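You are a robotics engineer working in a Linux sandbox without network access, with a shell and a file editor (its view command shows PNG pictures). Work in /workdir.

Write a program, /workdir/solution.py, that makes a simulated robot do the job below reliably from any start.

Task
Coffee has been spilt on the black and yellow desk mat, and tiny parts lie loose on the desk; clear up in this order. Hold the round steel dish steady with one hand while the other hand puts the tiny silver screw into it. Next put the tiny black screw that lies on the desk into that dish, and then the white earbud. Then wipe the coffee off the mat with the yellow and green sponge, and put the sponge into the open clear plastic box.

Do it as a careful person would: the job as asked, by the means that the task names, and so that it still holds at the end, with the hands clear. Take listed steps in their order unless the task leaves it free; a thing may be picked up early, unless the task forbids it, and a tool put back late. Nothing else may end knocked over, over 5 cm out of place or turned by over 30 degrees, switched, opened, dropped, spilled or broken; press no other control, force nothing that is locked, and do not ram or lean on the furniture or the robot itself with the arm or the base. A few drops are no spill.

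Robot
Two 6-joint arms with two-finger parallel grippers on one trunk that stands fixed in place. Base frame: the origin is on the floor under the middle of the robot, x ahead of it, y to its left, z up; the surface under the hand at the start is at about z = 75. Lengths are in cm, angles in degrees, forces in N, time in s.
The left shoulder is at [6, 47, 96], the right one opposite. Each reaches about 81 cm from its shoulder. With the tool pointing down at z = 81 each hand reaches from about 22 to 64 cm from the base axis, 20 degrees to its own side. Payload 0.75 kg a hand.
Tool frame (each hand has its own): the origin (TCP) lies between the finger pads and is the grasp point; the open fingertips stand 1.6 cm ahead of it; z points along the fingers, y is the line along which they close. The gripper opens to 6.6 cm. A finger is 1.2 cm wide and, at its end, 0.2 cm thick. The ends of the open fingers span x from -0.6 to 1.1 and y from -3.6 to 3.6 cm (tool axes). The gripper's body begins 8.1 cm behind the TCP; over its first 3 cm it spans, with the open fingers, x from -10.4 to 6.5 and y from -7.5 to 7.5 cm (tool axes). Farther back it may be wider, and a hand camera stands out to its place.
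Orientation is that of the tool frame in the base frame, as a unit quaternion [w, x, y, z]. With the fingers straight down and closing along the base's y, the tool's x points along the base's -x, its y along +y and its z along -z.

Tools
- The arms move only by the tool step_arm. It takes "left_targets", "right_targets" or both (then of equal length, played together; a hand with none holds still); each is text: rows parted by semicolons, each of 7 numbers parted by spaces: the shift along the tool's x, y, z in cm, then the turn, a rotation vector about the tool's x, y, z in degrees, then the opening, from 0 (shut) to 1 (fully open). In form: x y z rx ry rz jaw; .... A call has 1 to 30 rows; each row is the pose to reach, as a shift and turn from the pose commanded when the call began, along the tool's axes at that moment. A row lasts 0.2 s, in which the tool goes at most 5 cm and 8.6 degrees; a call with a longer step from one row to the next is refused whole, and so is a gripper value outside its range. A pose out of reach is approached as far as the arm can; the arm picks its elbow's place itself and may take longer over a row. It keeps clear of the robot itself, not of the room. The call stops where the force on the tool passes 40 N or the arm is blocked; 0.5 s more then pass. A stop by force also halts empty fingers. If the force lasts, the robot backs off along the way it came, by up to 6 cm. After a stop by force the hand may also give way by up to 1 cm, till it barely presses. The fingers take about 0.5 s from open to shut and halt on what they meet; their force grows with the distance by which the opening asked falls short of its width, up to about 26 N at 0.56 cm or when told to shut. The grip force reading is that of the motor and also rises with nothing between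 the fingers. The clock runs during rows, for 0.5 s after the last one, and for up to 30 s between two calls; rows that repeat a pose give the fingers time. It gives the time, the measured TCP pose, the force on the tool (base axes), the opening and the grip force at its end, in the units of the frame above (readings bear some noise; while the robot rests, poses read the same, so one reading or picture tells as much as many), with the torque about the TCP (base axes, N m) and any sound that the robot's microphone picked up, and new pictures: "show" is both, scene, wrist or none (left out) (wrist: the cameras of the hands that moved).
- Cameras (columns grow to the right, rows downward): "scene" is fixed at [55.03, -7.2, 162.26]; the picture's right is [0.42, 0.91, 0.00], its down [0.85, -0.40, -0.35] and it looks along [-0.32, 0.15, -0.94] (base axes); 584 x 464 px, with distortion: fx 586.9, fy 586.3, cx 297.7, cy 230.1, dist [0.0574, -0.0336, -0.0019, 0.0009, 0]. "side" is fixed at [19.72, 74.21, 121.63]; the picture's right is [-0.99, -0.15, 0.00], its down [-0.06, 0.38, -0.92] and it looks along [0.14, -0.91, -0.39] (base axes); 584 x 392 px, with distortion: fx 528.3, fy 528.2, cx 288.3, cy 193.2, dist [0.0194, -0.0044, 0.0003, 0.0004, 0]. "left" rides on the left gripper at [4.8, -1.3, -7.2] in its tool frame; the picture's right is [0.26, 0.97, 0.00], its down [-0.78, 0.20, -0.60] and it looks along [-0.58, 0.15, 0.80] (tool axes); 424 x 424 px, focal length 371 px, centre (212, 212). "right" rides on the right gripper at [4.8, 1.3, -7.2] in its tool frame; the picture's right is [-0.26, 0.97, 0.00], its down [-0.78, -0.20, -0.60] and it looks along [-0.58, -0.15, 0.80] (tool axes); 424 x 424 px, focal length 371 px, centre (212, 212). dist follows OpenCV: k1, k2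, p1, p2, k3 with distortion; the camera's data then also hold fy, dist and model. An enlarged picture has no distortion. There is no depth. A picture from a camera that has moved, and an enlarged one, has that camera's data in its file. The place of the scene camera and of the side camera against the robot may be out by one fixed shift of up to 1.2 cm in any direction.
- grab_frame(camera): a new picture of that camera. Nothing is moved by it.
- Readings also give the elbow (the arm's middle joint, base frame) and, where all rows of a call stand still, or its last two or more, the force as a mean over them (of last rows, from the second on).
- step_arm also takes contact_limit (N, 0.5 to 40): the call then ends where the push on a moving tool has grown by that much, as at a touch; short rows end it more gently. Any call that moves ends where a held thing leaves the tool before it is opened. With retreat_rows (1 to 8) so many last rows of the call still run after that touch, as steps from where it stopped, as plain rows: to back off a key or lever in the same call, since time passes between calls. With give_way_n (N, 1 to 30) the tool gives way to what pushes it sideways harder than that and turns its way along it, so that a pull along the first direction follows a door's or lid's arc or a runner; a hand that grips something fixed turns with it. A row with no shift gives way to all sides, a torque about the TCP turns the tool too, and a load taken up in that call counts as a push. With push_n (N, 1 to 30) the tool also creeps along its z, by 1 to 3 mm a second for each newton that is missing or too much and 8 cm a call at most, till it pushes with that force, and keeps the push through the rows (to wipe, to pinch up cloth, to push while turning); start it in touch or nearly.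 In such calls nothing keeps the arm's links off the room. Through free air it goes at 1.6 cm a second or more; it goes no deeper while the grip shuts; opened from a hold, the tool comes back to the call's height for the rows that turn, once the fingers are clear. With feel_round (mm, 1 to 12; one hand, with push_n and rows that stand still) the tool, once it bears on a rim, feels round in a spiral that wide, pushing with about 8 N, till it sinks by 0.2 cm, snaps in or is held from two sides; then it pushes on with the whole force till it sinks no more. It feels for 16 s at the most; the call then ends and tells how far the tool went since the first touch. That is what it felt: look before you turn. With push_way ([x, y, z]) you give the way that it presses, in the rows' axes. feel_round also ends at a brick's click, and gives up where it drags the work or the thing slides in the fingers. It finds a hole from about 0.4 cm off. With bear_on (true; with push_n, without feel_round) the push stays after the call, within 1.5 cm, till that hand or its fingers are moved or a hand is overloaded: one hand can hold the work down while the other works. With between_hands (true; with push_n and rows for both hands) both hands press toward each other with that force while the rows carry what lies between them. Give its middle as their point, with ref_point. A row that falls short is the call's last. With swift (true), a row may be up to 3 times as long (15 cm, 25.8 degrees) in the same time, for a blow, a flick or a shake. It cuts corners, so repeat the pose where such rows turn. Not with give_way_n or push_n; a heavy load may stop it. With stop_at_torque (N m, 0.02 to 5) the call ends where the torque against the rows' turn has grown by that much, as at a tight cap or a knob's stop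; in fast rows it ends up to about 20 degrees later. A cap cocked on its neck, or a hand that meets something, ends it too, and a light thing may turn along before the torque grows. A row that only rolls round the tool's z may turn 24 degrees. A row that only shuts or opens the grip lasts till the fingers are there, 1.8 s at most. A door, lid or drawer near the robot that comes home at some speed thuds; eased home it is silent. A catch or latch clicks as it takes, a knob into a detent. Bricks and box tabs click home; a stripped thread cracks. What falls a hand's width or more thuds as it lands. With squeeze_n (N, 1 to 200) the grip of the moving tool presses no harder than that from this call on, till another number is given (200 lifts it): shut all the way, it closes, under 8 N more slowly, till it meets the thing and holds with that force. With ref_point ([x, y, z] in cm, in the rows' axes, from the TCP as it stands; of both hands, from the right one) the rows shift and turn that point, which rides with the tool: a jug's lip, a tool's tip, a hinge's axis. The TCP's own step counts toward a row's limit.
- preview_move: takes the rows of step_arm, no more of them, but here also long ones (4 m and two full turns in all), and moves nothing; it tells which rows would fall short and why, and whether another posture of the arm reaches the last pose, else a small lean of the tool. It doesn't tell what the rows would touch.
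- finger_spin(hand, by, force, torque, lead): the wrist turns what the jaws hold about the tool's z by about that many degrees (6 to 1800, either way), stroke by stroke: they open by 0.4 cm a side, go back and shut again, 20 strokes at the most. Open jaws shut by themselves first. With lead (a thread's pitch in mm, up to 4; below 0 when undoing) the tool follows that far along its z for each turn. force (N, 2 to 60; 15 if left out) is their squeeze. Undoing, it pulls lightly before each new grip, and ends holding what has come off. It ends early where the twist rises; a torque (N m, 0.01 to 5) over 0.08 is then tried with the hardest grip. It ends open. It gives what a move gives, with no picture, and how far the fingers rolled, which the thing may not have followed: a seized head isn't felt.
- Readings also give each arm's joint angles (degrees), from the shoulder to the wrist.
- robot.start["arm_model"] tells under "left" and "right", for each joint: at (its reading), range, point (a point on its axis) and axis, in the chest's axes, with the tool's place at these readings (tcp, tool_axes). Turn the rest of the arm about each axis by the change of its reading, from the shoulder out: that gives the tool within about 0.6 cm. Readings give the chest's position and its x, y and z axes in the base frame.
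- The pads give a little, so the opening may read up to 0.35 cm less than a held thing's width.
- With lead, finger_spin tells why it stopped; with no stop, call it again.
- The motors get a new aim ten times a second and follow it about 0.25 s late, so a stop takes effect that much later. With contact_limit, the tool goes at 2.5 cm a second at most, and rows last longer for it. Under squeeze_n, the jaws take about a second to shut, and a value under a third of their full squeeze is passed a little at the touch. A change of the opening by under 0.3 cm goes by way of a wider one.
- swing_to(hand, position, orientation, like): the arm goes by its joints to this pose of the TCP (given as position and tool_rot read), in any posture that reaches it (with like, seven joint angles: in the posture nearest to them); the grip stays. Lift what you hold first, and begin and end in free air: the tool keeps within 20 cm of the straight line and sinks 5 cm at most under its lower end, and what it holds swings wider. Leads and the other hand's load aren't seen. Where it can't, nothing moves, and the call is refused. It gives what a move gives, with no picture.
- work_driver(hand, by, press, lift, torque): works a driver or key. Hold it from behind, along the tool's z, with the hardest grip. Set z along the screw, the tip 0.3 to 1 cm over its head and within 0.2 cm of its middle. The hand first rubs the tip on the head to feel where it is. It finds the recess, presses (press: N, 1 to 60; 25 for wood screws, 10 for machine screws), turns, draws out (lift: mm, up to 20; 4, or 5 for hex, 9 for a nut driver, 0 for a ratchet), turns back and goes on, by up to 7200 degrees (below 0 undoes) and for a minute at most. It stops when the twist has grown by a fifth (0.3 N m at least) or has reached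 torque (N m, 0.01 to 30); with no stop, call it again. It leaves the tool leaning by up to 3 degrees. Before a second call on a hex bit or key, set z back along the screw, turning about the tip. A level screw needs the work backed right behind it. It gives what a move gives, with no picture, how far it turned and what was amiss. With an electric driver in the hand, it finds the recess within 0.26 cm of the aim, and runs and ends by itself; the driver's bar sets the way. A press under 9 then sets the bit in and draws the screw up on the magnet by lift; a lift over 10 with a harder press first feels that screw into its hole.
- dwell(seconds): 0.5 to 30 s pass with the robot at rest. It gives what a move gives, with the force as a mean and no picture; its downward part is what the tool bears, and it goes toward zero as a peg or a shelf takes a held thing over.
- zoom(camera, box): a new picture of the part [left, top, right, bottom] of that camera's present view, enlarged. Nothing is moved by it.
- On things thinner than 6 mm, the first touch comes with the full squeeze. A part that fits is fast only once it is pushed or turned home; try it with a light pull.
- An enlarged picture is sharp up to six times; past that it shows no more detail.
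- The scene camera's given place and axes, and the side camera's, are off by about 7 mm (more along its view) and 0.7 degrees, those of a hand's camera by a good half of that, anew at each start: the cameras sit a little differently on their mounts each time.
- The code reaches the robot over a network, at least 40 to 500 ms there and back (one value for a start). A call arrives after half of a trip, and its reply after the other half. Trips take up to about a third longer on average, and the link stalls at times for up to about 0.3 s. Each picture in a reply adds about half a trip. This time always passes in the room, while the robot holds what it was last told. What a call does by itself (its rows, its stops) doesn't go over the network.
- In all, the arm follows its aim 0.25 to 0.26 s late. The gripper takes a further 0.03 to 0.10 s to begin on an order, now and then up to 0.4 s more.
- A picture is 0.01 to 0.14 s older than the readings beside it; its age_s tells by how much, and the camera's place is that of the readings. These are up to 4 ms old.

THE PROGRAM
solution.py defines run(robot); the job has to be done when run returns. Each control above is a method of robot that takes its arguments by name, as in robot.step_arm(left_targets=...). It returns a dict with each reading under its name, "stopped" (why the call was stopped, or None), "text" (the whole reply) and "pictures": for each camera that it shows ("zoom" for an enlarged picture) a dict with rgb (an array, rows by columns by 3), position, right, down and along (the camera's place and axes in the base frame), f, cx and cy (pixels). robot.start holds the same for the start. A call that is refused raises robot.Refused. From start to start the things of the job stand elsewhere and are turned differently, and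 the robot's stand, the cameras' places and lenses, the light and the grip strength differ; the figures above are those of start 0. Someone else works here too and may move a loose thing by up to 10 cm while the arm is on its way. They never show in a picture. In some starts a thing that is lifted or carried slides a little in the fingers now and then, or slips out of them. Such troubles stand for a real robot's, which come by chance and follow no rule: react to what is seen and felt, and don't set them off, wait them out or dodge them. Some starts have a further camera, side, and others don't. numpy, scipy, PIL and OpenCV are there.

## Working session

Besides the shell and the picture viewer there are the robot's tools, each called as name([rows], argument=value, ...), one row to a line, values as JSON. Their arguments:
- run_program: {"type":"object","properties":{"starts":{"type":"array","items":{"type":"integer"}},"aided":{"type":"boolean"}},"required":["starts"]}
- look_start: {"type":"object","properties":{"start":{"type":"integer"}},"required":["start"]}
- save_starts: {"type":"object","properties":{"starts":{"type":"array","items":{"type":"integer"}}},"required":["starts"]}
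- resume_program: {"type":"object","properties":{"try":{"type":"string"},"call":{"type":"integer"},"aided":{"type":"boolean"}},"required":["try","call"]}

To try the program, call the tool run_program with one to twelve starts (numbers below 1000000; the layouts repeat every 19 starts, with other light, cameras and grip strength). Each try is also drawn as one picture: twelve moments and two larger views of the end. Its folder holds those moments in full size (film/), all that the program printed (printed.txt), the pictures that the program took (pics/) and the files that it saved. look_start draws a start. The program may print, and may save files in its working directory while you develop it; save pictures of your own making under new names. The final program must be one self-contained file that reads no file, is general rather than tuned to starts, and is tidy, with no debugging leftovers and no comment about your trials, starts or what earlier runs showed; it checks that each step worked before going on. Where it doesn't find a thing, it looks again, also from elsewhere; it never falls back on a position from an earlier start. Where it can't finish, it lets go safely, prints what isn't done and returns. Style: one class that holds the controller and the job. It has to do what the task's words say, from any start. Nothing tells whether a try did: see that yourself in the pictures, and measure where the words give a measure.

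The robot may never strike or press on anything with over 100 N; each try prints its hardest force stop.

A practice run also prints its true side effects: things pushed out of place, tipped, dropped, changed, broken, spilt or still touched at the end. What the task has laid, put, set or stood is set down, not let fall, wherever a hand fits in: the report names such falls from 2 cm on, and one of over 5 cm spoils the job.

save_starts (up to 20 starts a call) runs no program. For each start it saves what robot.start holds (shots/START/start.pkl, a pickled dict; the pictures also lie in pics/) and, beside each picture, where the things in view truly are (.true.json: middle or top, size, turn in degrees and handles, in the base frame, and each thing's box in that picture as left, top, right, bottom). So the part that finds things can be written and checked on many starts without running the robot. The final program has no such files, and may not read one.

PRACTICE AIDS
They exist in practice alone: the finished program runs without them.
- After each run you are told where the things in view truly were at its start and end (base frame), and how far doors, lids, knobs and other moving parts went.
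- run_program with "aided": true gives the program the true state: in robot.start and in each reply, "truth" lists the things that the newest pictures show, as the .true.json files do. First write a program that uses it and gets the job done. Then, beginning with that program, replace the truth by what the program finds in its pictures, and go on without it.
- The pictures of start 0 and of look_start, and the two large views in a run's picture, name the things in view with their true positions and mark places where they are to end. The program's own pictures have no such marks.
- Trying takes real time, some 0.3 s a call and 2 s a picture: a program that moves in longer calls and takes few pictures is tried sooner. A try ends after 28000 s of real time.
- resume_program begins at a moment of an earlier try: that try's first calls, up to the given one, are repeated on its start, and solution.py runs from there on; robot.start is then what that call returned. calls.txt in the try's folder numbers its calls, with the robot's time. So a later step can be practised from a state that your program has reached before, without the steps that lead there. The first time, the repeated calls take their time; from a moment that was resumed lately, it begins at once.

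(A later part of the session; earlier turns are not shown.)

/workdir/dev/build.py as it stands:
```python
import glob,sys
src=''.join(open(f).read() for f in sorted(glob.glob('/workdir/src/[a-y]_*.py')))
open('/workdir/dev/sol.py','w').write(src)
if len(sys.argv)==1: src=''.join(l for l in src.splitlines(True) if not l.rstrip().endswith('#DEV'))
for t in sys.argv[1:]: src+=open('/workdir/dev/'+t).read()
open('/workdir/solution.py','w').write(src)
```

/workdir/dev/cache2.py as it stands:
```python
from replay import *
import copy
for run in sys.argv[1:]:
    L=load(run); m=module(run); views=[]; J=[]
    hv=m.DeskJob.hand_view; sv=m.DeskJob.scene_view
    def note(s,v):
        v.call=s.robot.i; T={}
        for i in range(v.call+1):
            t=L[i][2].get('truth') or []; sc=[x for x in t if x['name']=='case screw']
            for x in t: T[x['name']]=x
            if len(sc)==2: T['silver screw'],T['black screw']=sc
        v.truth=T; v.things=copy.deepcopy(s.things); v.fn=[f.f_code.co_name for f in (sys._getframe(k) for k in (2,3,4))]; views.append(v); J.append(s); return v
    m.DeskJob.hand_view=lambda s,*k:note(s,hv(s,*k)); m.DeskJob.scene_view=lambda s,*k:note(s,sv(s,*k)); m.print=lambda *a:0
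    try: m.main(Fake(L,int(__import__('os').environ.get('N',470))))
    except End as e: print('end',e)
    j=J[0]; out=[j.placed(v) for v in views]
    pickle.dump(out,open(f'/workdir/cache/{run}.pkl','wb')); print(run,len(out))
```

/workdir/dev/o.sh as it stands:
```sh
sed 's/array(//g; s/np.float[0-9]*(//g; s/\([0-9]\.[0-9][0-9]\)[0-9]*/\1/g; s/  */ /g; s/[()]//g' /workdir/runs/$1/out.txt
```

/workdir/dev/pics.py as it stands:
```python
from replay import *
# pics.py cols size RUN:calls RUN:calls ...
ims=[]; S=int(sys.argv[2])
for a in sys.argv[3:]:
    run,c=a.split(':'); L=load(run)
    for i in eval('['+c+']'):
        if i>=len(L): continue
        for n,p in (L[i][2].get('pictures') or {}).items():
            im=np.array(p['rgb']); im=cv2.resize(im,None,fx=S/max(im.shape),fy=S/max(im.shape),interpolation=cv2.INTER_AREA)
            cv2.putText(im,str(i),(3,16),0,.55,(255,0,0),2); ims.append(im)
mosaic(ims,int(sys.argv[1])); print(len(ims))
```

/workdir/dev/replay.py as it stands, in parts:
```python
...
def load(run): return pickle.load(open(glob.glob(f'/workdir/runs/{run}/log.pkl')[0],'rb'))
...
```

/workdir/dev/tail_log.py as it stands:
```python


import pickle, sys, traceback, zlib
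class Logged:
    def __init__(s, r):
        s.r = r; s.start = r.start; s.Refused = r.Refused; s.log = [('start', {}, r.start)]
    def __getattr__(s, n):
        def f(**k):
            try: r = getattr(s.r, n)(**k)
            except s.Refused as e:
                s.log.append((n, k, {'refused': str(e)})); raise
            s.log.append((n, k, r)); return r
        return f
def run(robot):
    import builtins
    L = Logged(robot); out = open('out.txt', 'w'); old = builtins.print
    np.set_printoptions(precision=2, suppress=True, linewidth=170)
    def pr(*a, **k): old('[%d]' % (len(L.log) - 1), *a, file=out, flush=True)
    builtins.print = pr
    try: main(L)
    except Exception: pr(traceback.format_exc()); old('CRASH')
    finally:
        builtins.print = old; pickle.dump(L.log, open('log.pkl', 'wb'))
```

run_program(starts=[111,118,133,139,145,159,176,178], aided=true)

```text
start 111: the program ran to its end; ended at 510 s after 224 calls; force stops 0; side effects: none; picture: runs/025_start111/film.png
truly, at the start (base frame, cm): steel parts dish middle [37.6, -4.4, 77.1], turned -110.0 degrees; case screw middle [31.6, 10.7, 75.3], turned -83.0 degrees; parts dish top [37.6, -4.4, 76.4], turned -110.0 degrees; case screw middle [40.5, 13.6, 75.3], turned 147.0 degrees; earbud middle [51.7, -13.8, 76.1], turned -177.0 degrees; sponge middle [36.0, 20.0, 76.6]; screw tub top [50.0, 16.0, 75.4], turned -90.0 degrees; soldering iron middle [62.2, -2.8, 78.8], turned -90.0 degrees; parts box middle [50.0, 16.0, 78.0], turned -90.0 degrees; iron stand middle [62.2, -3.2, 77.3], turned -90.0 degrees; circuit board middle [60.6, -18.2, 76.0], turned -86.0 degrees; circuit board middle [60.6, -27.2, 76.0], turned -114.0 degrees; soldering station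 switch middle [68.7, 9.6, 82.0], turned to -0.0 degrees (shut 0.0, open 44.0); circuit board middle [68.4, -19.6, 76.0], turned -59.0 degrees; temperature dial middle [68.8, 11.6, 78.1], turned to 0.0 degrees (shut 0.0, open 270.0); solder wick middle [59.5, -33.5, 75.4], turned -115.0 degrees
truly, at the end (base frame, cm): steel parts dish middle [41.7, -11.9, 77.1], turned -99.0 degrees; case screw middle [42.3, -11.1, 76.7], turned -21.0 degrees; parts dish top [41.7, -11.9, 76.4], turned -99.0 degrees; case screw middle [38.8, -11.8, 76.7], turned 142.0 degrees; earbud middle [43.8, -11.8, 77.5], turned -93.0 degrees; sponge middle [49.9, 15.7, 77.0]; screw tub top [50.0, 16.0, 75.4], turned -90.0 degrees; video adapter cover middle [34.3, 47.9, 77.6], turned -37.0 degrees; opened home computer middle [45.3, 56.0, 78.9], turned -37.0 degrees; desk mat middle [49.9, 70.0, 75.1], turned -90.0 degrees; memory chip middle [57.9, -43.9, 75.3], turned -102.0 degrees; memory chip middle [58.4, -38.8, 75.3], turned -66.0 degrees; computer space key middle [45.9, 89.0, 78.0], slid to -0.0 (shut 0.0, open 0.4); computer graph key middle [52.2, 82.8, 78.0], slid to -0.0 (shut 0.0, open 0.4); computer code key middle [39.6, 95.2, 78.0], slid to -0.0 (shut 0.0, open 0.4); computer comma key middle [48.2, 89.3, 78.4], slid to -0.0 (shut 0.0, open 0.4)
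truly, parts that move: soldering station switch turns from 0 (shut) to 44 (open) degrees: -0 at the start, -0 to -0 on the way, -0 at the end; temperature dial turns from 0 (shut) to 270 (open) degrees: 0 at the start, 0 to 0 on the way, 0 at the end; computer space key slides from 0 (shut) to 4 (open) mm: -0 at the start, -0 to -0 on the way, -0 at the end; computer graph key slides from 0 (shut) to 4 (open) mm: -0 at the start, -0 to -0 on the way, -0 at the end; computer code key slides from 0 (shut) to 4 (open) mm: -0 at the start, -0 to -0 on the way, -0 at the end; computer comma key slides from 0 (shut) to 4 (open) mm: -0 at the start, -0 to -0 on the way, -0 at the end; right key slides from 0 (shut) to 4 (open) mm: -0 at the start, -0 to -0 on the way, -0 at the end; eraser timer dial turns from 0 (shut) to 270 (open) degrees: 0 at the start, 0 to 0 on the way, 0 at the end

start 118: the program ran to its end; ended at 705 s after 371 calls; force stops 0; side effects: case screw on the floor; sponge was laid on the spill, not wiped over it; picture: runs/025_start118/film.png
truly, at the start (base frame, cm): steel parts dish middle [41.0, -4.0, 77.1], turned -90.0 degrees; case screw middle [31.3, -4.7, 75.3], turned -169.0 degrees; parts dish top [41.0, -4.0, 76.4], turned -90.0 degrees; case screw middle [32.7, 6.2, 75.3], turned -137.0 degrees; earbud middle [53.4, -20.7, 76.1], turned -121.0 degrees; sponge middle [38.1, 13.4, 76.6]; screw tub top [50.0, 11.0, 75.4], turned -90.0 degrees; parts box middle [50.0, 11.0, 78.0], turned -90.0 degrees; soldering iron middle [62.2, -7.8, 78.8], turned -90.0 degrees; circuit board middle [60.6, -23.2, 76.0], turned -86.0 degrees; iron stand middle [62.2, -8.3, 77.3], turned -90.0 degrees; circuit board middle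 [60.6, -32.2, 76.0], turned -114.0 degrees; video adapter cover middle [34.3, 42.9, 77.6], turned -37.0 degrees; soldering station switch middle [68.7, 4.6, 82.0], turned to -0.0 degrees (shut 0.0, open 44.0); circuit board middle [68.4, -24.6, 76.0], turned -59.0 degrees; solder wick middle [59.4, -38.6, 75.4], turned -115.0 degrees
truly, at the end (base frame, cm): steel parts dish middle [41.3, -4.0, 77.1], turned -93.0 degrees; case screw middle [31.7, -36.5, 0.3], turned 105.0 degrees; parts dish top [41.3, -4.0, 76.4], turned -93.0 degrees; case screw middle [32.7, 6.2, 75.3], turned -137.0 degrees; earbud middle [53.4, -20.7, 76.1], turned -121.0 degrees; sponge middle [38.1, 13.4, 76.6]; screw tub top [50.0, 11.0, 75.4], turned -90.0 degrees; video adapter cover middle [34.3, 42.9, 77.6], turned -37.0 degrees; opened home computer middle [45.3, 51.0, 78.9], turned -37.0 degrees; desk mat middle [49.9, 65.0, 75.1], turned -90.0 degrees; memory chip middle [57.9, -48.9, 75.3], turned -102.0 degrees; memory chip middle [58.4, -43.8, 75.3], turned -66.0 degrees; solder wick middle [59.4, -38.6, 75.4], turned -115.0 degrees; memory chip middle [62.2, -46.2, 75.3], turned -128.0 degrees
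truly, parts that move: soldering station switch turns from 0 (shut) to 44 (open) degrees: -0 at the start, -0 to -0 on the way, -0 at the end; right key slides from 0 (shut) to 4 (open) mm: -0 at the start, -0 to -0 on the way, -0 at the end; temperature dial turns from 0 (shut) to 270 (open) degrees: 0 at the start, 0 to 0 on the way, 0 at the end; down key slides from 0 (shut) to 4 (open) mm: -0 at the start, -0 to -0 on the way, -0 at the end; left key slides from 0 (shut) to 4 (open) mm: -0 at the start, -0 to -0 on the way, -0 at the end; end key slides from 0 (shut) to 4 (open) mm: -0 at the start, -0 to -0 on the way, -0 at the end

start 133: the program ran to its end; ended at 396 s after 162 calls; force stops 0; side effects: none; picture: runs/025_start133/film.png
truly, at the start (base frame, cm): steel parts dish middle [35.8, -5.2, 77.1], turned -88.0 degrees; case screw middle [32.3, 5.0, 75.3], turned -10.0 degrees; parts dish top [35.8, -5.2, 76.4], turned -88.0 degrees; case screw middle [45.9, 0.1, 75.3], turned -25.0 degrees; earbud middle [48.0, -6.5, 76.1], turned -28.0 degrees; sponge middle [37.9, 14.1, 76.6]; screw tub top [50.0, 11.0, 75.4], turned -90.0 degrees; parts box middle [50.0, 11.0, 78.0], turned -90.0 degrees; soldering iron middle [62.2, -7.8, 78.8], turned -90.0 degrees; video adapter cover middle [34.3, 42.9, 77.6], turned -37.0 degrees; iron stand middle [62.2, -8.2, 77.3], turned -90.0 degrees; circuit board middle [60.6, -23.2, 76.0], turned -86.0 degrees; circuit board middle [60.6, -32.2, 76.0], turned -114.0 degrees; soldering station switch middle [68.7, 4.6, 82.0], turned to -0.0 degrees (shut 0.0, open 44.0); opened home computer middle [45.3, 51.0, 78.9], turned -37.0 degrees
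truly, at the end (base frame, cm): steel parts dish middle [35.6, -5.4, 77.1], turned -86.0 degrees; case screw middle [35.9, -5.4, 76.7], turned -34.0 degrees; parts dish top [35.6, -5.4, 76.4], turned -86.0 degrees; case screw middle [38.4, -6.1, 76.7], turned 54.0 degrees; earbud middle [33.3, -7.5, 77.5], turned -28.0 degrees; sponge middle [50.0, 10.7, 77.0]; screw tub top [50.0, 11.0, 75.4], turned -90.0 degrees; video adapter cover middle [34.3, 42.9, 77.6], turned -37.0 degrees; desk mat middle [49.9, 65.0, 75.1], turned -90.0 degrees; opened home computer middle [45.3, 51.0, 78.9], turned -37.0 degrees; memory chip middle [57.9, -48.9, 75.3], turned -102.0 degrees; memory chip middle [58.4, -43.8, 75.3], turned -66.0 degrees; solder wick middle [59.5, -38.5, 75.4], turned -115.0 degrees; memory chip middle [62.2, -46.2, 75.3], turned -128.0 degrees
truly, parts that move: soldering station switch turns from 0 (shut) to 44 (open) degrees: -0 at the start, -0 to -0 on the way, -0 at the end; right key slides from 0 (shut) to 4 (open) mm: -0 at the start, -0 to -0 on the way, -0 at the end; down key slides from 0 (shut) to 4 (open) mm: -0 at the start, -0 to -0 on the way, -0 at the end; temperature dial turns from 0 (shut) to 270 (open) degrees: 0 at the start, 0 to 0 on the way, 0 at the end; left key slides from 0 (shut) to 4 (open) mm: -0 at the start, -0 to -0 on the way, -0 at the end; fume fan switch turns from 0 (shut) to 44 (open) degrees: -0 at the start, -0 to -0 on the way, -0 at the end; computer space key slides from 0 (shut) to 4 (open) mm: -0 at the start, -0 to -0 on the way, -0 at the end; computer code key slides from 0 (shut) to 4 (open) mm: -0 at the start, -0 to -0 on the way, -0 at the end

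start 139: the program ran to its end; ended at 422 s after 159 calls; force stops 0; side effects: none; picture: runs/025_start139/film.png
truly, at the start (base frame, cm): steel parts dish middle [39.4, -7.8, 77.1], turned 160.0 degrees; case screw middle [38.7, 6.8, 75.3], turned 47.0 degrees; parts dish top [39.4, -7.8, 76.4], turned 160.0 degrees; case screw middle [32.3, 7.8, 75.3], turned -134.0 degrees; earbud middle [38.2, -20.1, 76.1], turned -75.0 degrees; sponge middle [37.3, 14.7, 76.6]; screw tub top [50.0, 11.0, 75.4], turned -90.0 degrees; parts box middle [50.0, 11.0, 78.0], turned -90.0 degrees; soldering iron middle [62.2, -7.8, 78.8], turned -90.0 degrees; video adapter cover middle [34.3, 42.9, 77.6], turned -37.0 degrees; iron stand middle [62.2, -8.2, 77.3], turned -90.0 degrees; circuit board middle [60.6, -23.2, 76.0], turned -86.0 degrees; soldering station switch middle [68.7, 4.6, 82.0], turned to -0.0 degrees (shut 0.0, open 44.0); opened home computer middle [45.3, 51.0, 78.9], turned -37.0 degrees; circuit board middle [60.6, -32.2, 76.0], turned -114.0 degrees; temperature dial middle [68.8, 6.6, 78.1], turned to 0.0 degrees (shut 0.0, open 270.0)
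truly, at the end (base frame, cm): steel parts dish middle [39.8, -7.9, 77.1], turned 155.0 degrees; case screw middle [39.0, -7.6, 76.7], turned 137.0 degrees; parts dish top [39.8, -7.9, 76.4], turned 155.0 degrees; case screw middle [37.5, -6.6, 76.7], turned -131.0 degrees; earbud middle [37.3, -9.8, 77.5], turned -75.0 degrees; sponge middle [49.9, 10.8, 77.0]; screw tub top [50.0, 11.0, 75.4], turned -90.0 degrees; video adapter cover middle [34.3, 42.9, 77.6], turned -37.0 degrees; opened home computer middle [45.3, 51.0, 78.9], turned -37.0 degrees; desk mat middle [49.9, 65.0, 75.1], turned -90.0 degrees; memory chip middle [57.9, -48.9, 75.3], turned -102.0 degrees; memory chip middle [58.4, -43.8, 75.3], turned -66.0 degrees; solder wick middle [59.5, -38.5, 75.4], turned -115.0 degrees; memory chip middle [62.2, -46.2, 75.3], turned -128.0 degrees
truly, parts that move: soldering station switch turns from 0 (shut) to 44 (open) degrees: -0 at the start, -0 to -0 on the way, -0 at the end; temperature dial turns from 0 (shut) to 270 (open) degrees: 0 at the start, 0 to 0 on the way, 0 at the end; right key slides from 0 (shut) to 4 (open) mm: -0 at the start, -0 to -0 on the way, -0 at the end; down key slides from 0 (shut) to 4 (open) mm: -0 at the start, -0 to -0 on the way, -0 at the end; left key slides from 0 (shut) to 4 (open) mm: -0 at the start, -0 to -0 on the way, -0 at the end

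start 145: the program ran to its end; ended at 990 s after 442 calls; force stops 0; side effects: sponge was laid on the spill, not wiped over it; picture: runs/025_start145/film.png
truly, at the start (base frame, cm): steel parts dish middle [46.0, 1.0, 77.1], turned -90.0 degrees; case screw middle [35.8, 7.3, 75.3], turned -40.0 degrees; parts dish top [46.0, 1.0, 76.4], turned -90.0 degrees; case screw middle [35.7, 4.8, 75.3], turned -11.0 degrees; earbud middle [37.5, -11.4, 76.1], turned -120.0 degrees; sponge middle [43.4, 19.4, 76.6]; screw tub top [55.0, 16.0, 75.4], turned -90.0 degrees; video adapter cover middle [39.3, 47.9, 77.6], turned -37.0 degrees; parts box middle [55.0, 16.0, 78.0], turned -90.0 degrees
truly, at the end (base frame, cm): steel parts dish middle [44.4, -6.2, 77.1], turned -90.0 degrees; case screw middle [44.8, -6.6, 76.7], turned -37.0 degrees; parts dish top [44.4, -6.2, 76.4], turned -90.0 degrees; case screw middle [35.7, 4.8, 75.3], turned -11.0 degrees; earbud middle [37.5, -11.4, 76.1], turned -120.0 degrees; sponge middle [43.4, 19.4, 76.6]; screw tub top [55.0, 16.0, 75.4], turned -90.0 degrees; video adapter cover middle [39.3, 47.9, 77.6], turned -37.0 degrees; opened home computer middle [50.3, 56.0, 78.9], turned -37.0 degrees; memory chip middle [62.9, -43.9, 75.3], turned -102.0 degrees; desk mat middle [54.9, 70.0, 75.1], turned -90.0 degrees
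truly, parts that move: soldering station switch turns from 0 (shut) to 44 (open) degrees: -0 at the start, -0 to -0 on the way, -0 at the end; temperature dial turns from 0 (shut) to 270 (open) degrees: 0 at the start, 0 to 0 on the way, 0 at the end; right key slides from 0 (shut) to 4 (open) mm: -0 at the start, -0 to -0 on the way, -0 at the end; down key slides from 0 (shut) to 4 (open) mm: -0 at the start, -0 to -0 on the way, -0 at the end; eraser timer dial turns from 0 (shut) to 270 (open) degrees: 0 at the start, 0 to 0 on the way, 0 at the end

start 159: the program ran to its end; ended at 496 s after 219 calls; force stops 0; side effects: none; picture: runs/025_start159/film.png
truly, at the start (base frame, cm): steel parts dish middle [43.9, -9.6, 77.1], turned -146.0 degrees; case screw middle [38.4, 7.6, 75.3], turned -45.0 degrees; parts dish top [43.9, -9.6, 76.4], turned -146.0 degrees; case screw middle [34.7, 5.3, 75.3], turned 81.0 degrees; earbud middle [34.9, -25.6, 76.1], turned -151.0 degrees; sponge middle [35.1, 14.2, 76.6]; screw tub top [50.0, 11.0, 75.4], turned -90.0 degrees; parts box middle [50.0, 11.0, 78.0], turned -90.0 degrees; video adapter cover middle [34.3, 42.9, 77.6], turned -37.0 degrees; opened home computer middle [45.3, 51.0, 78.9], turned -37.0 degrees; soldering station switch middle [68.7, 4.6, 82.0], turned to -0.0 degrees (shut 0.0, open 44.0); temperature dial middle [68.8, 6.6, 78.1], turned to 0.0 degrees (shut 0.0, open 270.0); iron cord middle [69.7, 15.1, 75.5]; soldering iron middle [62.2, -7.8, 78.8], turned -90.0 degrees; iron stand middle [62.2, -8.2, 77.3], turned -90.0 degrees; right key middle [73.6, 32.5, 77.6], slid to -0.0 (shut 0.0, open 0.4)
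truly, at the end (base frame, cm): steel parts dish middle [44.0, -9.6, 77.1], turned -148.0 degrees; case screw middle [44.5, -9.8, 76.7], turned -21.0 degrees; parts dish top [44.0, -9.6, 76.4], turned -148.0 degrees; case screw middle [46.0, -10.7, 76.7], turned 42.0 degrees; earbud middle [42.1, -11.6, 77.5], turned -150.0 degrees; sponge middle [49.9, 10.5, 77.0]; screw tub top [49.9, 11.0, 75.4], turned -90.0 degrees; video adapter cover middle [34.3, 42.9, 77.6], turned -37.0 degrees; opened home computer middle [45.3, 51.0, 78.9], turned -37.0 degrees; desk mat middle [49.9, 65.0, 75.1], turned -90.0 degrees; memory chip middle [57.9, -48.9, 75.3], turned -102.0 degrees; memory chip middle [58.4, -43.8, 75.3], turned -66.0 degrees; solder wick middle [59.5, -38.5, 75.4], turned -115.0 degrees; memory chip middle [62.2, -46.2, 75.3], turned -128.0 degrees; circuit board middle [60.6, -32.2, 76.0], turned -114.0 degrees
truly, parts that move: soldering station switch turns from 0 (shut) to 44 (open) degrees: -0 at the start, -0 to -0 on the way, -0 at the end; temperature dial turns from 0 (shut) to 270 (open) degrees: 0 at the start, 0 to 0 on the way, 0 at the end; right key slides from 0 (shut) to 4 (open) mm: -0 at the start, -0 to -0 on the way, -0 at the end; down key slides from 0 (shut) to 4 (open) mm: -0 at the start, -0 to -0 on the way, -0 at the end; left key slides from 0 (shut) to 4 (open) mm: -0 at the start, -0 to -0 on the way, -0 at the end; end key slides from 0 (shut) to 4 (open) mm: -0 at the start, -0 to -0 on the way, -0 at the end; eraser drawer slides from 0 (shut) to 100 (open) mm: 0 at the start, 0 to 0 on the way, 0 at the end

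start 176: the program ran to its end; ended at 363 s after 166 calls; force stops 1, the hardest at 40 N; side effects: none; picture: runs/025_start176/film.png
truly, at the start (base frame, cm): steel parts dish middle [45.6, -8.4, 77.1], turned -106.0 degrees; case screw middle [36.7, 10.9, 75.3], turned -149.0 degrees; parts dish top [45.6, -8.4, 76.4], turned -106.0 degrees; case screw middle [43.2, 11.6, 75.3], turned 24.0 degrees; earbud middle [32.1, -13.3, 76.1], turned 22.0 degrees; sponge middle [38.9, 19.6, 76.6]; screw tub top [50.0, 16.0, 75.4], turned -90.0 degrees; parts box middle [50.0, 16.0, 78.0], turned -90.0 degrees; soldering iron middle [62.2, -2.8, 78.8], turned -90.0 degrees; video adapter cover middle [34.3, 47.9, 77.6], turned -37.0 degrees; iron stand middle [62.2, -3.3, 77.3], turned -90.0 degrees; circuit board middle [60.6, -18.2, 76.0], turned -86.0 degrees; soldering station switch middle [68.7, 9.6, 82.0], turned to -0.0 degrees (shut 0.0, open 44.0); temperature dial middle [68.8, 11.6, 78.1], turned to 0.0 degrees (shut 0.0, open 270.0); opened home computer middle [45.3, 56.0, 78.9], turned -37.0 degrees; circuit board middle [60.6, -27.2, 76.0], turned -114.0 degrees
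truly, at the end (base frame, cm): steel parts dish middle [45.3, -8.5, 77.1], turned -104.0 degrees; case screw middle [45.9, -8.2, 76.7], turned 153.0 degrees; parts dish top [45.3, -8.5, 76.4], turned -104.0 degrees; case screw middle [46.3, -6.4, 76.7], turned -35.0 degrees; earbud middle [43.8, -10.3, 77.5], turned 23.0 degrees; sponge middle [50.0, 15.9, 77.0]; screw tub top [50.0, 16.0, 75.4], turned -90.0 degrees; video adapter cover middle [34.3, 47.9, 77.6], turned -37.0 degrees; opened home computer middle [45.3, 56.0, 78.9], turned -37.0 degrees; memory chip middle [57.9, -43.9, 75.3], turned -102.0 degrees; memory chip middle [58.4, -38.8, 75.3], turned -66.0 degrees; desk mat middle [49.9, 70.0, 75.1], turned -90.0 degrees; memory chip middle [62.2, -41.2, 75.3], turned -128.0 degrees; solder wick middle [59.4, -33.6, 75.4], turned -115.0 degrees; copy socket lever middle [66.7, -55.4, 80.4], turned to 0.0 degrees (shut 0.0, open 80.0)
truly, parts that move: soldering station switch turns from 0 (shut) to 44 (open) degrees: -0 at the start, -0 to -0 on the way, -0 at the end; temperature dial turns from 0 (shut) to 270 (open) degrees: 0 at the start, 0 to 0 on the way, 0 at the end; right key slides from 0 (shut) to 4 (open) mm: -0 at the start, -0 to -0 on the way, -0 at the end; fume fan switch turns from 0 (shut) to 44 (open) degrees: -0 at the start, -0 to -0 on the way, -0 at the end; copy socket lever turns from 0 (shut) to 80 (open) degrees: 0 at the start, 0 to 0 on the way, 0 at the end

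start 178: the program ran to its end; ended at 510 s after 223 calls; force stops 0; side effects: none; picture: runs/025_start178/film.png
truly, at the start (base frame, cm): steel parts dish middle [43.9, -9.6, 77.1], turned -146.0 degrees; case screw middle [38.4, 7.6, 75.3], turned -45.0 degrees; parts dish top [43.9, -9.6, 76.4], turned -146.0 degrees; case screw middle [34.7, 5.3, 75.3], turned 81.0 degrees; earbud middle [34.9, -25.6, 76.1], turned -151.0 degrees; sponge middle [35.1, 14.2, 76.6]; screw tub top [50.0, 11.0, 75.4], turned -90.0 degrees; parts box middle [50.0, 11.0, 78.0], turned -90.0 degrees; soldering iron middle [62.2, -7.8, 78.8], turned -90.0 degrees; soldering station switch middle [68.7, 4.6, 82.0], turned to -0.0 degrees (shut 0.0, open 44.0); temperature dial middle [68.8, 6.6, 78.1], turned to 0.0 degrees (shut 0.0, open 270.0); iron stand middle [62.2, -8.3, 77.3], turned -90.0 degrees; opened home computer middle [45.3, 51.0, 78.9], turned -37.0 degrees; iron cord middle [69.7, 15.1, 75.5]
truly, at the end (base frame, cm): steel parts dish middle [44.6, -4.6, 77.1], turned -152.0 degrees; case screw middle [45.0, -4.6, 76.7], turned -40.0 degrees; parts dish top [44.6, -4.6, 76.4], turned -152.0 degrees; case screw middle [46.4, -6.1, 76.7], turned 50.0 degrees; earbud middle [42.5, -6.8, 77.5], turned -151.0 degrees; sponge middle [50.1, 10.5, 77.0]; screw tub top [50.0, 11.0, 75.4], turned -90.0 degrees; opened home computer middle [45.3, 51.0, 78.9], turned -37.0 degrees; desk mat middle [49.9, 65.0, 75.1], turned -90.0 degrees; memory chip middle [57.9, -48.9, 75.3], turned -102.0 degrees; memory chip middle [58.4, -43.8, 75.3], turned -66.0 degrees; solder wick middle [59.4, -38.6, 75.4], turned -115.0 degrees; memory chip middle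 [62.2, -46.2, 75.3], turned -128.0 degrees
truly, parts that move: soldering station switch turns from 0 (shut) to 44 (open) degrees: -0 at the start, -0 to -0 on the way, -0 at the end; temperature dial turns from 0 (shut) to 270 (open) degrees: 0 at the start, 0 to 0 on the way, 0 at the end; space key slides from 0 (shut) to 4 (open) mm: -0 at the start, -0 to -0 on the way, -0 at the end; fn key slides from 0 (shut) to 4 (open) mm: -0 at the start, -0 to -0 on the way, -0 at the end; second ctrl key slides from 0 (shut) to 4 (open) mm: -0 at the start, -0 to -0 on the way, -0 at the end; left key slides from 0 (shut) to 4 (open) mm: -0 at the start, -0 to -0 on the way, -0 at the end; letter m key slides from 0 (shut) to 4 (open) mm: -0 at the start, -0 to -0 on the way, -0 at the end; comma key slides from 0 (shut) to 4 (open) mm: -0 at the start, -0 to -0 on the way, -0 at the end
```

```bash
cd /workdir/dev; sh o.sh 025_start118 | cut -c1-260 | head -16; echo; sh o.sh 025_start145 | grep -v 'follow\|clutter\|watch'| cut -c1-260 | head -32; for s in 111 159 178 176; do echo == $s; sh o.sh 025_start$s | grep -B2 'Setback' | cut -c1-200; done
```

```text
[59] chart {'dish': [41.12, -4.12], 3, 0.74, 'box': [50.01, 11. ], 90, 0.63, 'sponge': [38.18, 13.36], 105, 0.89, 'earbud': [ 53.82, -20.68], 0, 2.4, 'black screw': [32.8 , 6.09], 44, 2.44, 'silver screw': [31.51, -4.74], 15, 1.7} [37.94, 26.37], 1032
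[60] follow dish [-0.03, -0.03], -2, 0.82
[60] clutter 0.17
[60] plan silver screw left [ 32.07 -4.61 75.22 -16. 0. 15.46] 2.0 [ 41.12 -4.12 77.27 -7. 28. -44.54] [ 41.12 -11.03 78.06 0. -20. 0. ] 4.0
[64] follow dish [-0.03, -0.01], -3, 0.77
[67] dish [ 0.17 0.04 0.14 0.31 -0.04 0.32] 0.39 7.5
[70] seen [0.13, 0.04], -3, 0.50, -0.22
[72] touch [-0.03 0.02 0.07 0.18 0.05 0.05]
[75] gripped [ 0.09 -0.11 -0.01 -0.06 0.14 -0.07] 0.0 25.9
[75] Setback: the fingers missed the silver screw
[138] chart {'dish': [41.49, -4.06], 2, 0.76, 'box': [50.08, 10.97], 90, 0.66, 'sponge': [38.16, 13.37], 105, 0.9, 'earbud': [ 53.91, -20.75], 0, 1.55, 'black screw': [32.81, 6.1 ], 44, 2.51} [37.95, 26.4 ], 1029
[139] follow dish [-0.05, -0.07], -1, 0.81
[139] clutter 0.28
[139] Setback: the silver screw is not in sight
[196] chart {'dish': [41.47, -4.06], 2, 0.75, 'box': [50.07, 10.9 ], 90, 0.69, 'sponge': [38.17, 13.31], 106, 0.89, 'earbud': [ 53.83, -20.67], 0, 2.57, 'black screw': [32.82, 6.09], 43, 2.9} [37.92, 26.35], 1020
[197] follow dish [-0.03, -0.06], -1, 0.81

[60] chart {'dish': [45.69, 0.79], 1, 0.74, 'box': [54.62, 15.73], 90, 0.62, 'sponge': [43.15, 19.25], 88, 0.88, 'earbud': [ 37.1, -11.6], 0, 3.99, 'silver screw': [35.65, 7.03], 142, 1.65} [41.31, 31.43], 124
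[61] plan silver screw left [ 35.25 7.32 75.09 0. 4. -37.99] 2.0 [ 45.69 0.79 77.26 -14. 28. -37.99] [ 45.69 -6.12 78.06 0. -20. 0. ] 1.9
[65] Setback: the dish has been moved
[123] chart {'dish': [44.1 , -6.45], 2, 0.76, 'box': [54.65, 15.76], 90, 0.59, 'sponge': [43.14, 19.23], 88, 0.89, 'earbud': [ 36.97, -11.59], 0, 2.61, 'silver screw': [35.79, 7. ], 138, 0.73} [43.37, 29.46], 195
[124] plan silver screw left [ 35.42 7.33 75. 0. 0. -42. ] 2.0 [ 44.1 -6.45 77.29 -7. 28. -42. ] [ 44.1 -13.36 78.06 0. -20. 0. ] 1.5
[131] dish [-0.01 0.07 -0.07 -0.32 0.19 -0.23] 0.4 7.3
[134] seen [-0.13, 0.04], 0, 0.43, -0.04
[136] touch [-0.05 0. -0.03 0.05 0.16 -0.08]
[139] gripped [ 0.08 -0.14 -0.05 -0.47 0.12 -0.08] 0.48 32.9
[140] carry [ 35.18 7.39 80.86 -0.44 0.1 -41.84] 0.48 32.7 None
[141] carry [ 43.58 -4.38 80.63 -7. 27.67 -41.95] 0.49 32.4 None
[142] carry [ 43.93 -5.71 78.6 -6.99 28.03 -41.95] 0.49 33.3 None
[143] carry [ 43.9 -6.38 77.19 -6.9 27.89 -42.06] 0.49 32.5 None
[152] Setback: the black screw is not in sight
[209] chart {'dish': [44.06, -6.44], 1, 0.76, 'box': [54.65, 15.77], 90, 0.59, 'sponge': [43.15, 19.24], 88, 0.89, 'earbud': [ 36.97, -11.58], 0, 2.6} False
[210] Setback: the black screw is not in sight
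[267] chart {'dish': [44.04, -6.46], 1, 0.77, 'box': [54.62, 15.72], 90, 0.62, 'sponge': [43.14, 19.22], 88, 0.89, 'earbud': [ 36.97, -11.68], 0, 3.01} [41.26, 31.46], 128
[268] Setback: the black screw is not in sight
[325] chart {'dish': [44.04, -6.46], 1, 0.76, 'box': [54.69, 15.72], 89, 0.63, 'sponge': [43.19, 19.23], 88, 0.88, 'earbud': [ 36.98, -11.68], 0, 2.71} [42.85, 30.6 ], 588
[326] Setback: the black screw is not in sight
[383] chart {'dish': [44.06, -6.45], 0, 0.75, 'box': [54.64, 15.72], 90, 0.55, 'sponge': [43.13, 19.24], 88, 0.89, 'earbud': [ 36.98, -11.61], 0, 3.62} [41.3 , 31.56], 135
[384] Setback: the black screw is not in sight
[441] chart {'dish': [44.04, -6.46], 1, 0.77, 'box': [54.69, 15.72], 89, 0.7, 'sponge': [43.19, 19.25], 88, 0.88, 'earbud': [ 37.04, -11.7 ], 0, 1.56} [41.29, 31.41], 109
[442] Setback: the black screw is not in sight
[442] Not done: put the black screw into the dish; put the earbud into the dish; wipe up the coffee and put the sponge into the box
== 111
[59] plan silver screw left [ 31.66 11.03 75. 0. 0. -81.93] 2.0 [ 37.6 -4.42 77.38 7. 28. -51.93] [ 37.6 -11.32 78.06 0. -20. 0. ] 1.8
[63] follow dish [ 4.57, -6.92], 2, 0.72
[63] Setback: the dish has been moved
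== 159
[107] watch [ 37.36 3.16 93.78 -6.84 18.79 -70. ]
[111] seen None
[111] Setback: the earbud is not seen where it was
== 178
[59] plan silver screw left [ 38.41 7.79 75. 0. 0. -46.08] 2.0 [ 44.05 -9.75 77.41 -14. 28. -16.08] [ 47.51 -15.73 78.06 10. -17.32 30. ] 2.3
[63] follow dish [0.65, 4.67], 2, 0.73
[63] Setback: the dish has been moved
== 176
```

```bash
cd /workdir/dev; (python3 cache2.py 025_start118 025_start145 025_start111 025_start133 & python3 cache2.py 025_start159 025_start176 025_start178 025_start139; wait); cat calls.py g1.py; python3 calls.py 025_start118 69 77 'case screw'; python3 pics.py 3 424 025_start118:70,73 025_start145:61
```

```text
025_start159 67
025_start176 44
025_start178 70
025_start139 45
025_start118 148
025_start145 177
025_start111 70
025_start133 44
from replay import *
L=load(sys.argv[1]); names=sys.argv[4].split(',') if len(sys.argv)>4 else []
for i in range(int(sys.argv[2]),min(len(L),int(sys.argv[3])+1)):
    n,k,r=L[i]
    a='left' if 'left_targets' in k else 'right' if 'right_targets' in k else None
    o=f'{i} {n[:4]} {k.get("camera") or a or ""}'
    if a and 'refused' not in r: o+=f' {r[a+"_position"]} F{r[a+"_force"]} w{r[a+"_grip_width"]} g{r[a+"_grasp_force"]} {(r["stopped"] or "")[:40]}'
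    if a:
      for t in r.get('truth') or []:
        if t['name'] in names: o+=f' | {t["name"][:5]} {t["centre"]} {t.get("yaw")} t{t.get("tilt")}'
    s=[l for l in r.get('text','').split('\n') if 'sound' in l.lower() or 'thud' in l]
    print(o,*s)
from replay import *
import re
ims=[]
for f in sorted(glob.glob(f'/workdir/runs/{sys.argv[1]}/out.txt')):
    run=f.split('/')[-2]; L=load(run)
    for l in open(f):
        num=lambda s:np.array([float(x) for x in re.findall(r'-?\d+\.\d*',s)])
        if ' plan ' in l: arm='left' if ' left ' in l else 'right'; p=num(l)[:6]
        if ' touch ' in l:
            i=int(l[1:l.index(']')]); e=num(l); sh=np.array([6,47 if arm=='left' else -47]); u=p[:2]-sh; d=np.linalg.norm(u); u/=d; t=np.array([-u[1],u[0]])*(1 if arm=='left' else -1)
            T=(e[:2]@u,e[:2]@t,e[2]); im=np.array(L[i+1][2]['pictures'][arm]['rgb'])[80:230,137:287].copy(); cv2.putText(im,run[9:],(2,14),0,.5,(255,0,0),1); ims.append(im)
        if ' gripped ' in l and num(l)[6]<1.5:
            e=num(l); print(run,arm,'d%.0f'%d,p[3:],np.array(T),np.array([e[:2]@u,e[:2]@t,e[2]]),e[6])
mosaic(ims,7)
69 step left [29.87, -4.85, 83.47] F[0.9, -3.3, 5.5] w1.99 g0.0  | case  [31.3, -4.7, 75.3] -169.0 t15 | case  [32.7, 6.2, 75.3] -137.0 t1
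70 grab left
71 step left [31.43, -4.62, 78.02] F[1.0, -4.9, 4.7] w1.99 g0.1  | case  [31.3, -4.7, 75.3] -169.0 t15 | case  [32.7, 6.2, 75.3] -137.0 t1
72 step left [31.82, -4.58, 76.91] F[-8.3, 17.4, 11.8] w2.06 g2.1  | case  [31.3, -4.7, 75.3] -169.0 t15 | case  [32.7, 6.2, 75.3] -137.0 t1
73 grab left
74 step left [31.87, -4.63, 76.84] F[-10.8, 26.3, 11.8] w0.99 g2.9  | case  [31.7, -36.7, 0.5] 105.0 t29 | case  [32.7, 6.2, 75.3] -137.0 t1 heard: thud
75 step left [31.93, -4.71, 76.83] F[-9.0, 23.1, 9.6] w0.0 g25.9  | case  [31.7, -36.5, 0.3] 105.0 t15 | case  [32.7, 6.2, 75.3] -137.0 t1
76 step left [29.92, -4.46, 83.49] F[6.3, -15.7, -7.2] w0.0 g25.7  | case  [31.7, -36.5, 0.3] 105.0 t15 | case  [32.7, 6.2, 75.3] -137.0 t1
77 step left [29.64, 18.01, 96.71] F[9.1, -12.6, -1.3] w0.0 g26.0  | case  [31.7, -36.5, 0.3] 105.0 t15 | case  [32.7, 6.2, 75.3] -137.0 t1
3
```

View /workdir/view/a.png

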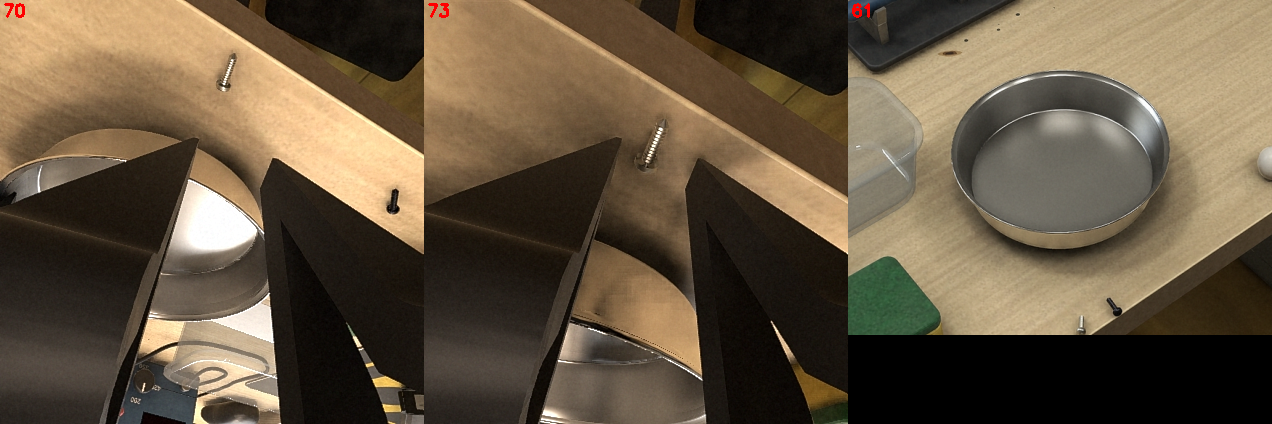

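```bash
cd /workdir/dev; cat mkres.py; cat tail_x4.py; python3 - <<'E'
from replay import *
L=load('025_start118')
for i in (72,74): print(L[i][1]); print(L[i][2]['time_s'], L[i-1][2]['time_s'])
print([t for t in L[73][2]['truth'] if 'screw' in t['name']][:1])
E
sed -n 70,77p ../runs/025_start118/calls.txt | cut -c1-100
```

```text
from replay import *
import base64,zlib,os
S={}
for a in sys.argv[1:]:
    run,call=a.split(':'); f=f'/workdir/cache/state_{run}_{call}.pkl'
    if not os.path.exists(f):
        L=load(run); m=module(run); J=[]; m.print=lambda *a:0
        init=m.DeskJob.__init__
        def i2(s,r): J.append(s); init(s,r)
        m.DeskJob.__init__=i2
        try: m.main(Fake(L,int(call)))
        except End as e: print('end',e)
        d=dict(vars(J[0])); key=tuple(np.round(L[int(call)][2].get('time_s',0),1) for _ in [0]); t=d['reading']['time_s']; d.pop('robot'); d.pop('reading'); d['scene'].rgb=np.zeros_like(d['scene'].rgb)
        pickle.dump((t,d),open(f,'wb'))
    t,d=pickle.load(open(f,'rb')); S[t]=d; d['cams']={c:dict(p,rgb=np.zeros_like(p['rgb'])) for c,p in load(run)[0][2]['pictures'].items()}; print(a,t,list(d['things']))
open('tail_state.py','w').write(f'''
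def resumed(robot):
    import base64,zlib
    S=pickle.loads(zlib.decompress(base64.b64decode({base64.b64encode(zlib.compress(pickle.dumps(S)))!r})))
    j=DeskJob.__new__(DeskJob); j.robot=robot; j.reading=robot.dwell(seconds=0.5); d=S[min(S,key=lambda t:abs(t-j.reading['time_s']+0.7))]
    vars(j).update(d)
    for a in j.arms:
        if abs(a.aim-j.motors(a)).max()>.06: a.aim=j.motors(a)
    return j
def tr(j,n): return [t for t in j.reading.get('truth',[]) if t['name']==n]
def snap(j,p,cam='side',r=45):
    if cam not in j.cams: return
    v=make_view(j.cams[cam]); u=project(v,np.array(p[:3],float)); h,w=v.rgb.shape[:2]
    u=np.clip(u,r,[w-r,h-r])
    j.robot.zoom(camera=cam,box=[int(x) for x in (*(u-r),*(u+r))])
''')
def main(robot):
    j=resumed(robot); a=j.right; home=np.array([40.,-32.]); rng=np.random.default_rng(2)
    p,_,op=j.plan_pick(a,'black screw'); p[:2]+=.25*heading(j.things['black screw'].yaw); j.pick_up(a,'black screw',p,op); j.withdraw(a)
    def put():
        p=np.r_[home,DESK+.3,0,0,rng.uniform(10,80)]; j.move(a,at_height(j.pose(a),max(j.pose(a)[2],79)),at_height(p,max(j.pose(a)[2],79))); j.descend(a,shifted(p,z=-.2)); j.grip(a,2.0)
    def where(): return min(tr(j,'case screw'),key=lambda t:length(t['centre'][:2]-home))
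    put()
    for skew,roll,err,ramp in product((0,30,45),(0,14),(-.35,0,.35),(0,1)):
      try:
        j.move(a,np.r_[home,HOVER+2,0,0,45]); T=where(); yaw=(T['yaw']+skew*rng.choice([-1,1])-45+90)%180-90+45
        j.move(a,np.r_[T['centre'][:2],HOVER,0,0,yaw],opening=2.0)
        s=screws_in(j.hand_view(a),around(T['centre'],4))
        if not s: print('unseen'); continue
        s=s[0]; p=np.r_[s.place+.5*heading(s.yaw)+(err-.15)*heading(yaw),DESK+.3,roll*heading(yaw+90),yaw]
        u=a.shoulder[:2]-p[:2]; p[:2]+=.2*u/length(u)
        p[:3]+=.3*axes_of(p)[:,2]; p=resting_on(p,2.0,DESK)
        j.descend(a,shifted(p,z=-PRELOAD)); j.move(a,resting_on(p,.6,DESK-PRELOAD),opening=.9,free=False); t0=j.reading['time_s']
        if ramp: a.opening=0; j.send(a,[[0]*6+[o/OPEN] for o in np.linspace(.8,0,9)],squeeze_n=200)
        else: j.grip(a,0.)
        t1=j.reading['time_s']-t0; w=j.width(a); stp=j.reading['stopped']; j.move(a,shifted(p,z=3),speed=1)
        ok=j.width(a)>.06
        if not ok: j.move(a,np.r_[home,HOVER+8,0,0,45])
        print(skew,roll,err,'ramp' if ramp else 'fast','head','fwd' if heading(yaw)@heading(s.yaw)>0 else 'rear',w,j.width(a),'t%.1f'%t1,'moved %.1f'%length(np.array(where()['centre'][:2])-T['centre'][:2]),bool(stp))
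        if ok: put()
      except Setback as e: print('setback',str(e)[:60]); j.grip(a,2.0)
{'left_targets': '-0.0574 -0.1922 -0.0943 0.3302 -0.0338 -0.0050 0.3030; -0.1128 -0.3632 -0.0669 0.6049 -0.0539 -0.0352 0.3030; -0.1292 -0.4565 0.1759 0.7456 -0.0360 -0.0256 0.3030; -0.0933 -0.4448 0.7056 0.7103 0.0332 0.0750 0.3030; -0.0713 -0.4353 1.0236 0.6893 0.0751 0.1350 0.3030; -0.0603 -0.4298 1.1826 0.6789 0.0962 0.1649 0.3030; -0.0565 -0.4279 1.2357 0.6754 0.1033 0.1749 0.3030'}
155.3 153.3
{'left_targets': '-0.0761 -0.0309 -0.4086 0.0294 0.0617 -0.1325 0.1364; 0.0395 -0.0468 -0.3654 0.0442 0.0745 -0.0547 0.1364; 0.1658 -0.0664 -0.2540 0.0759 0.0301 0.0544 0.1364; 0.2068 -0.0633 -0.1168 0.0800 -0.0209 0.0776 0.1364; 0.2274 -0.0617 -0.0481 0.0820 -0.0463 0.0893 0.1364; 0.2343 -0.0611 -0.0252 0.0827 -0.0548 0.0932 0.1364'}
70 150.6 s grab_frame
71 153.3 s step_arm
72 155.3 s step_arm
73 155.4 s grab_frame
74 157.2 s step_arm
75 158.6 s step_arm
76 161.5 s step_arm
77 165.3 s step_armTraceback (most recent call last):
  File "<stdin>", line 3, in <module>
KeyError: 'time_s'
```

```bash
cd /workdir/dev; python3 mkres.py 025_start118:73; cat > tail_x5.py <<'E'
def main(robot):
    r=robot.step_arm(left_targets='-0.0761 -0.0309 -0.4086 0.0294 0.0617 -0.1325 0.1364; 0.0395 -0.0468 -0.3654 0.0442 0.0745 -0.0547 0.1364')
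    print(r['left_position'],r['left_grip_width'],[t for t in r['truth'] if t['name']=='case screw'][0])
    r=robot.grab_frame(camera='left')
    r=robot.dwell(seconds=1)
    print([t for t in r['truth'] if t['name']=='case screw'][0])
E
python3 build.py tail_log.py tail_state.py tail_x5.py
```

```text
end (74, 'step_arm')
025_start118:73 155.3 ['dish', 'box', 'sponge', 'earbud', 'black screw', 'silver screw']
```

resume_program(try="025_start118", call=73, aided=true)

```text
start 118: the program ran to its end; ended at 158 s after 3 calls; force stops 0; side effects: case screw on the floor; parts dish is still touched; sponge was laid on the spill, not wiped over it; picture: runs/026_start118/film.png
truly, at the start (base frame, cm): steel parts dish middle [41.0, -4.0, 77.1], turned -90.0 degrees; case screw middle [31.3, -4.7, 75.3], turned -169.0 degrees; parts dish top [41.0, -4.0, 76.4], turned -90.0 degrees; case screw middle [32.7, 6.2, 75.3], turned -137.0 degrees; earbud middle [53.4, -20.7, 76.1], turned -121.0 degrees; sponge middle [38.1, 13.4, 76.6]; screw tub top [50.0, 11.0, 75.4], turned -90.0 degrees; parts box middle [50.0, 11.0, 78.0], turned -90.0 degrees; soldering iron middle [62.2, -7.8, 78.8], turned -90.0 degrees; circuit board middle [60.6, -23.2, 76.0], turned -86.0 degrees; iron stand middle [62.2, -8.3, 77.3], turned -90.0 degrees; circuit board middle [60.6, -32.2, 76.0], turned -114.0 degrees; video adapter cover middle [34.3, 42.9, 77.6], turned -37.0 degrees; soldering station switch middle [68.7, 4.6, 82.0], turned to -0.0 degrees (shut 0.0, open 44.0); circuit board middle [68.4, -24.6, 76.0], turned -59.0 degrees; solder wick middle [59.4, -38.6, 75.4], turned -115.0 degrees
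truly, at the end (base frame, cm): steel parts dish middle [41.2, -4.0, 77.1], turned -92.0 degrees; case screw middle [31.7, -36.5, 0.3], turned 105.0 degrees; parts dish top [41.2, -4.0, 76.4], turned -92.0 degrees; case screw middle [32.7, 6.2, 75.3], turned -137.0 degrees; earbud middle [53.4, -20.7, 76.1], turned -121.0 degrees; sponge middle [38.1, 13.4, 76.6]; screw tub top [50.0, 11.0, 75.4], turned -90.0 degrees; iron stand middle [62.2, -8.3, 77.3], turned -90.0 degrees; soldering iron middle [62.2, -7.8, 78.8], turned -90.0 degrees; circuit board middle [60.6, -23.2, 76.0], turned -86.0 degrees; parts box middle [50.0, 11.0, 78.0], turned -90.0 degrees; circuit board middle [60.6, -32.2, 76.0], turned -114.0 degrees; circuit board middle [68.4, -24.6, 76.0], turned -59.0 degrees; soldering station switch middle [68.7, 4.6, 82.0], turned to -0.0 degrees (shut 0.0, open 44.0); temperature dial middle [68.8, 6.6, 78.1], turned to 0.0 degrees (shut 0.0, open 270.0); brass wool pot middle [73.0, -2.5, 76.7], turned -90.0 degrees
truly, parts that move: soldering station switch turns from 0 (shut) to 44 (open) degrees: -0 at the start, -0 to -0 on the way, -0 at the end; right key slides from 0 (shut) to 4 (open) mm: -0 at the start, -0 to -0 on the way, -0 at the end; temperature dial turns from 0 (shut) to 270 (open) degrees: 0 at the start, 0 to 0 on the way, 0 at the end; down key slides from 0 (shut) to 4 (open) mm: -0 at the start, -0 to -0 on the way, -0 at the end; left key slides from 0 (shut) to 4 (open) mm: -0 at the start, -0 to -0 on the way, -0 at the end
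```

```bash
cd /workdir/dev; cat ../runs/026_start118/out.txt; cat ../runs/026_start118/calls.txt | tail -4; python3 - <<'E'
from replay import *
L=load('025_start118')
print([t for t in L[72][2]['truth'] if 'case screw' in t['name']][:1]); print(L[74][2]['text'][:900])
E
```

```text
[1] [31.85, -4.6, 76.85] 0.94 {'name': 'case screw', 'centre': [27.7, -4.6, 39.8], 'size': [1.6, 0.6, 0.6], 'yaw': 82.0, 'tilt': 118, 'foot_top_z': [38.9, 40.7]}
[3] {'name': 'case screw', 'centre': [31.7, -36.5, 0.3], 'size': [1.6, 0.6, 0.6], 'yaw': 105.0, 'tilt': 15, 'foot_top_z': [-0.1, 0.7]}
73 155.4 s grab_frame
74 156.4 s step_arm
75 156.4 s grab_frame
76 158.1 s dwell
[{'name': 'case screw', 'centre': [31.3, -4.7, 75.3], 'size': [1.6, 0.6, 0.6], 'yaw': -169.0, 'tilt': 15, 'foot_top_z': [74.9, 75.7]}]
time_s: 157.2
left_position: [31.87, -4.63, 76.84]
left_tool_rot: [0.158, -0.113, 0.981, -0.017]
left_force: [-10.8, 26.3, 11.8]
left_torque: [0.26, 0.07, 0.01]
left_grip_width: 0.99
left_grasp_force: 2.9
left_joint angles: [69.2, 55.0, 0.0, 59.6, -19.7, 60.4, 91.4]
left_elbow: [15.9, 20.79, 108.3]
right_position: [41.83, -11.7, 80.07]
right_tool_rot: [-0.013, 0.029, 0.981, 0.189]
right_force: [-1.5, -1.2, -0.2]
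right_torque: [0.04, -0.04, -0.01]
right_grip_width: 0.4
right_grasp_force: 7.8
right_joint angles: [37.6, 34.9, 0.0, 93.3, 27.0, 42.0, 22.3]
right_elbow: [23.5, -33.5, 117.2]
left joints allow a turn about the tool's z of: [260.0, -80.0]
chest position: [0.01, 0.0, 95.99]
chest axes: [[1.0, 0.0, 0.0001], [0.0, 1.0, -0.0001], [-0.0001, 0.0001, 1.0]]
heard: thud
```

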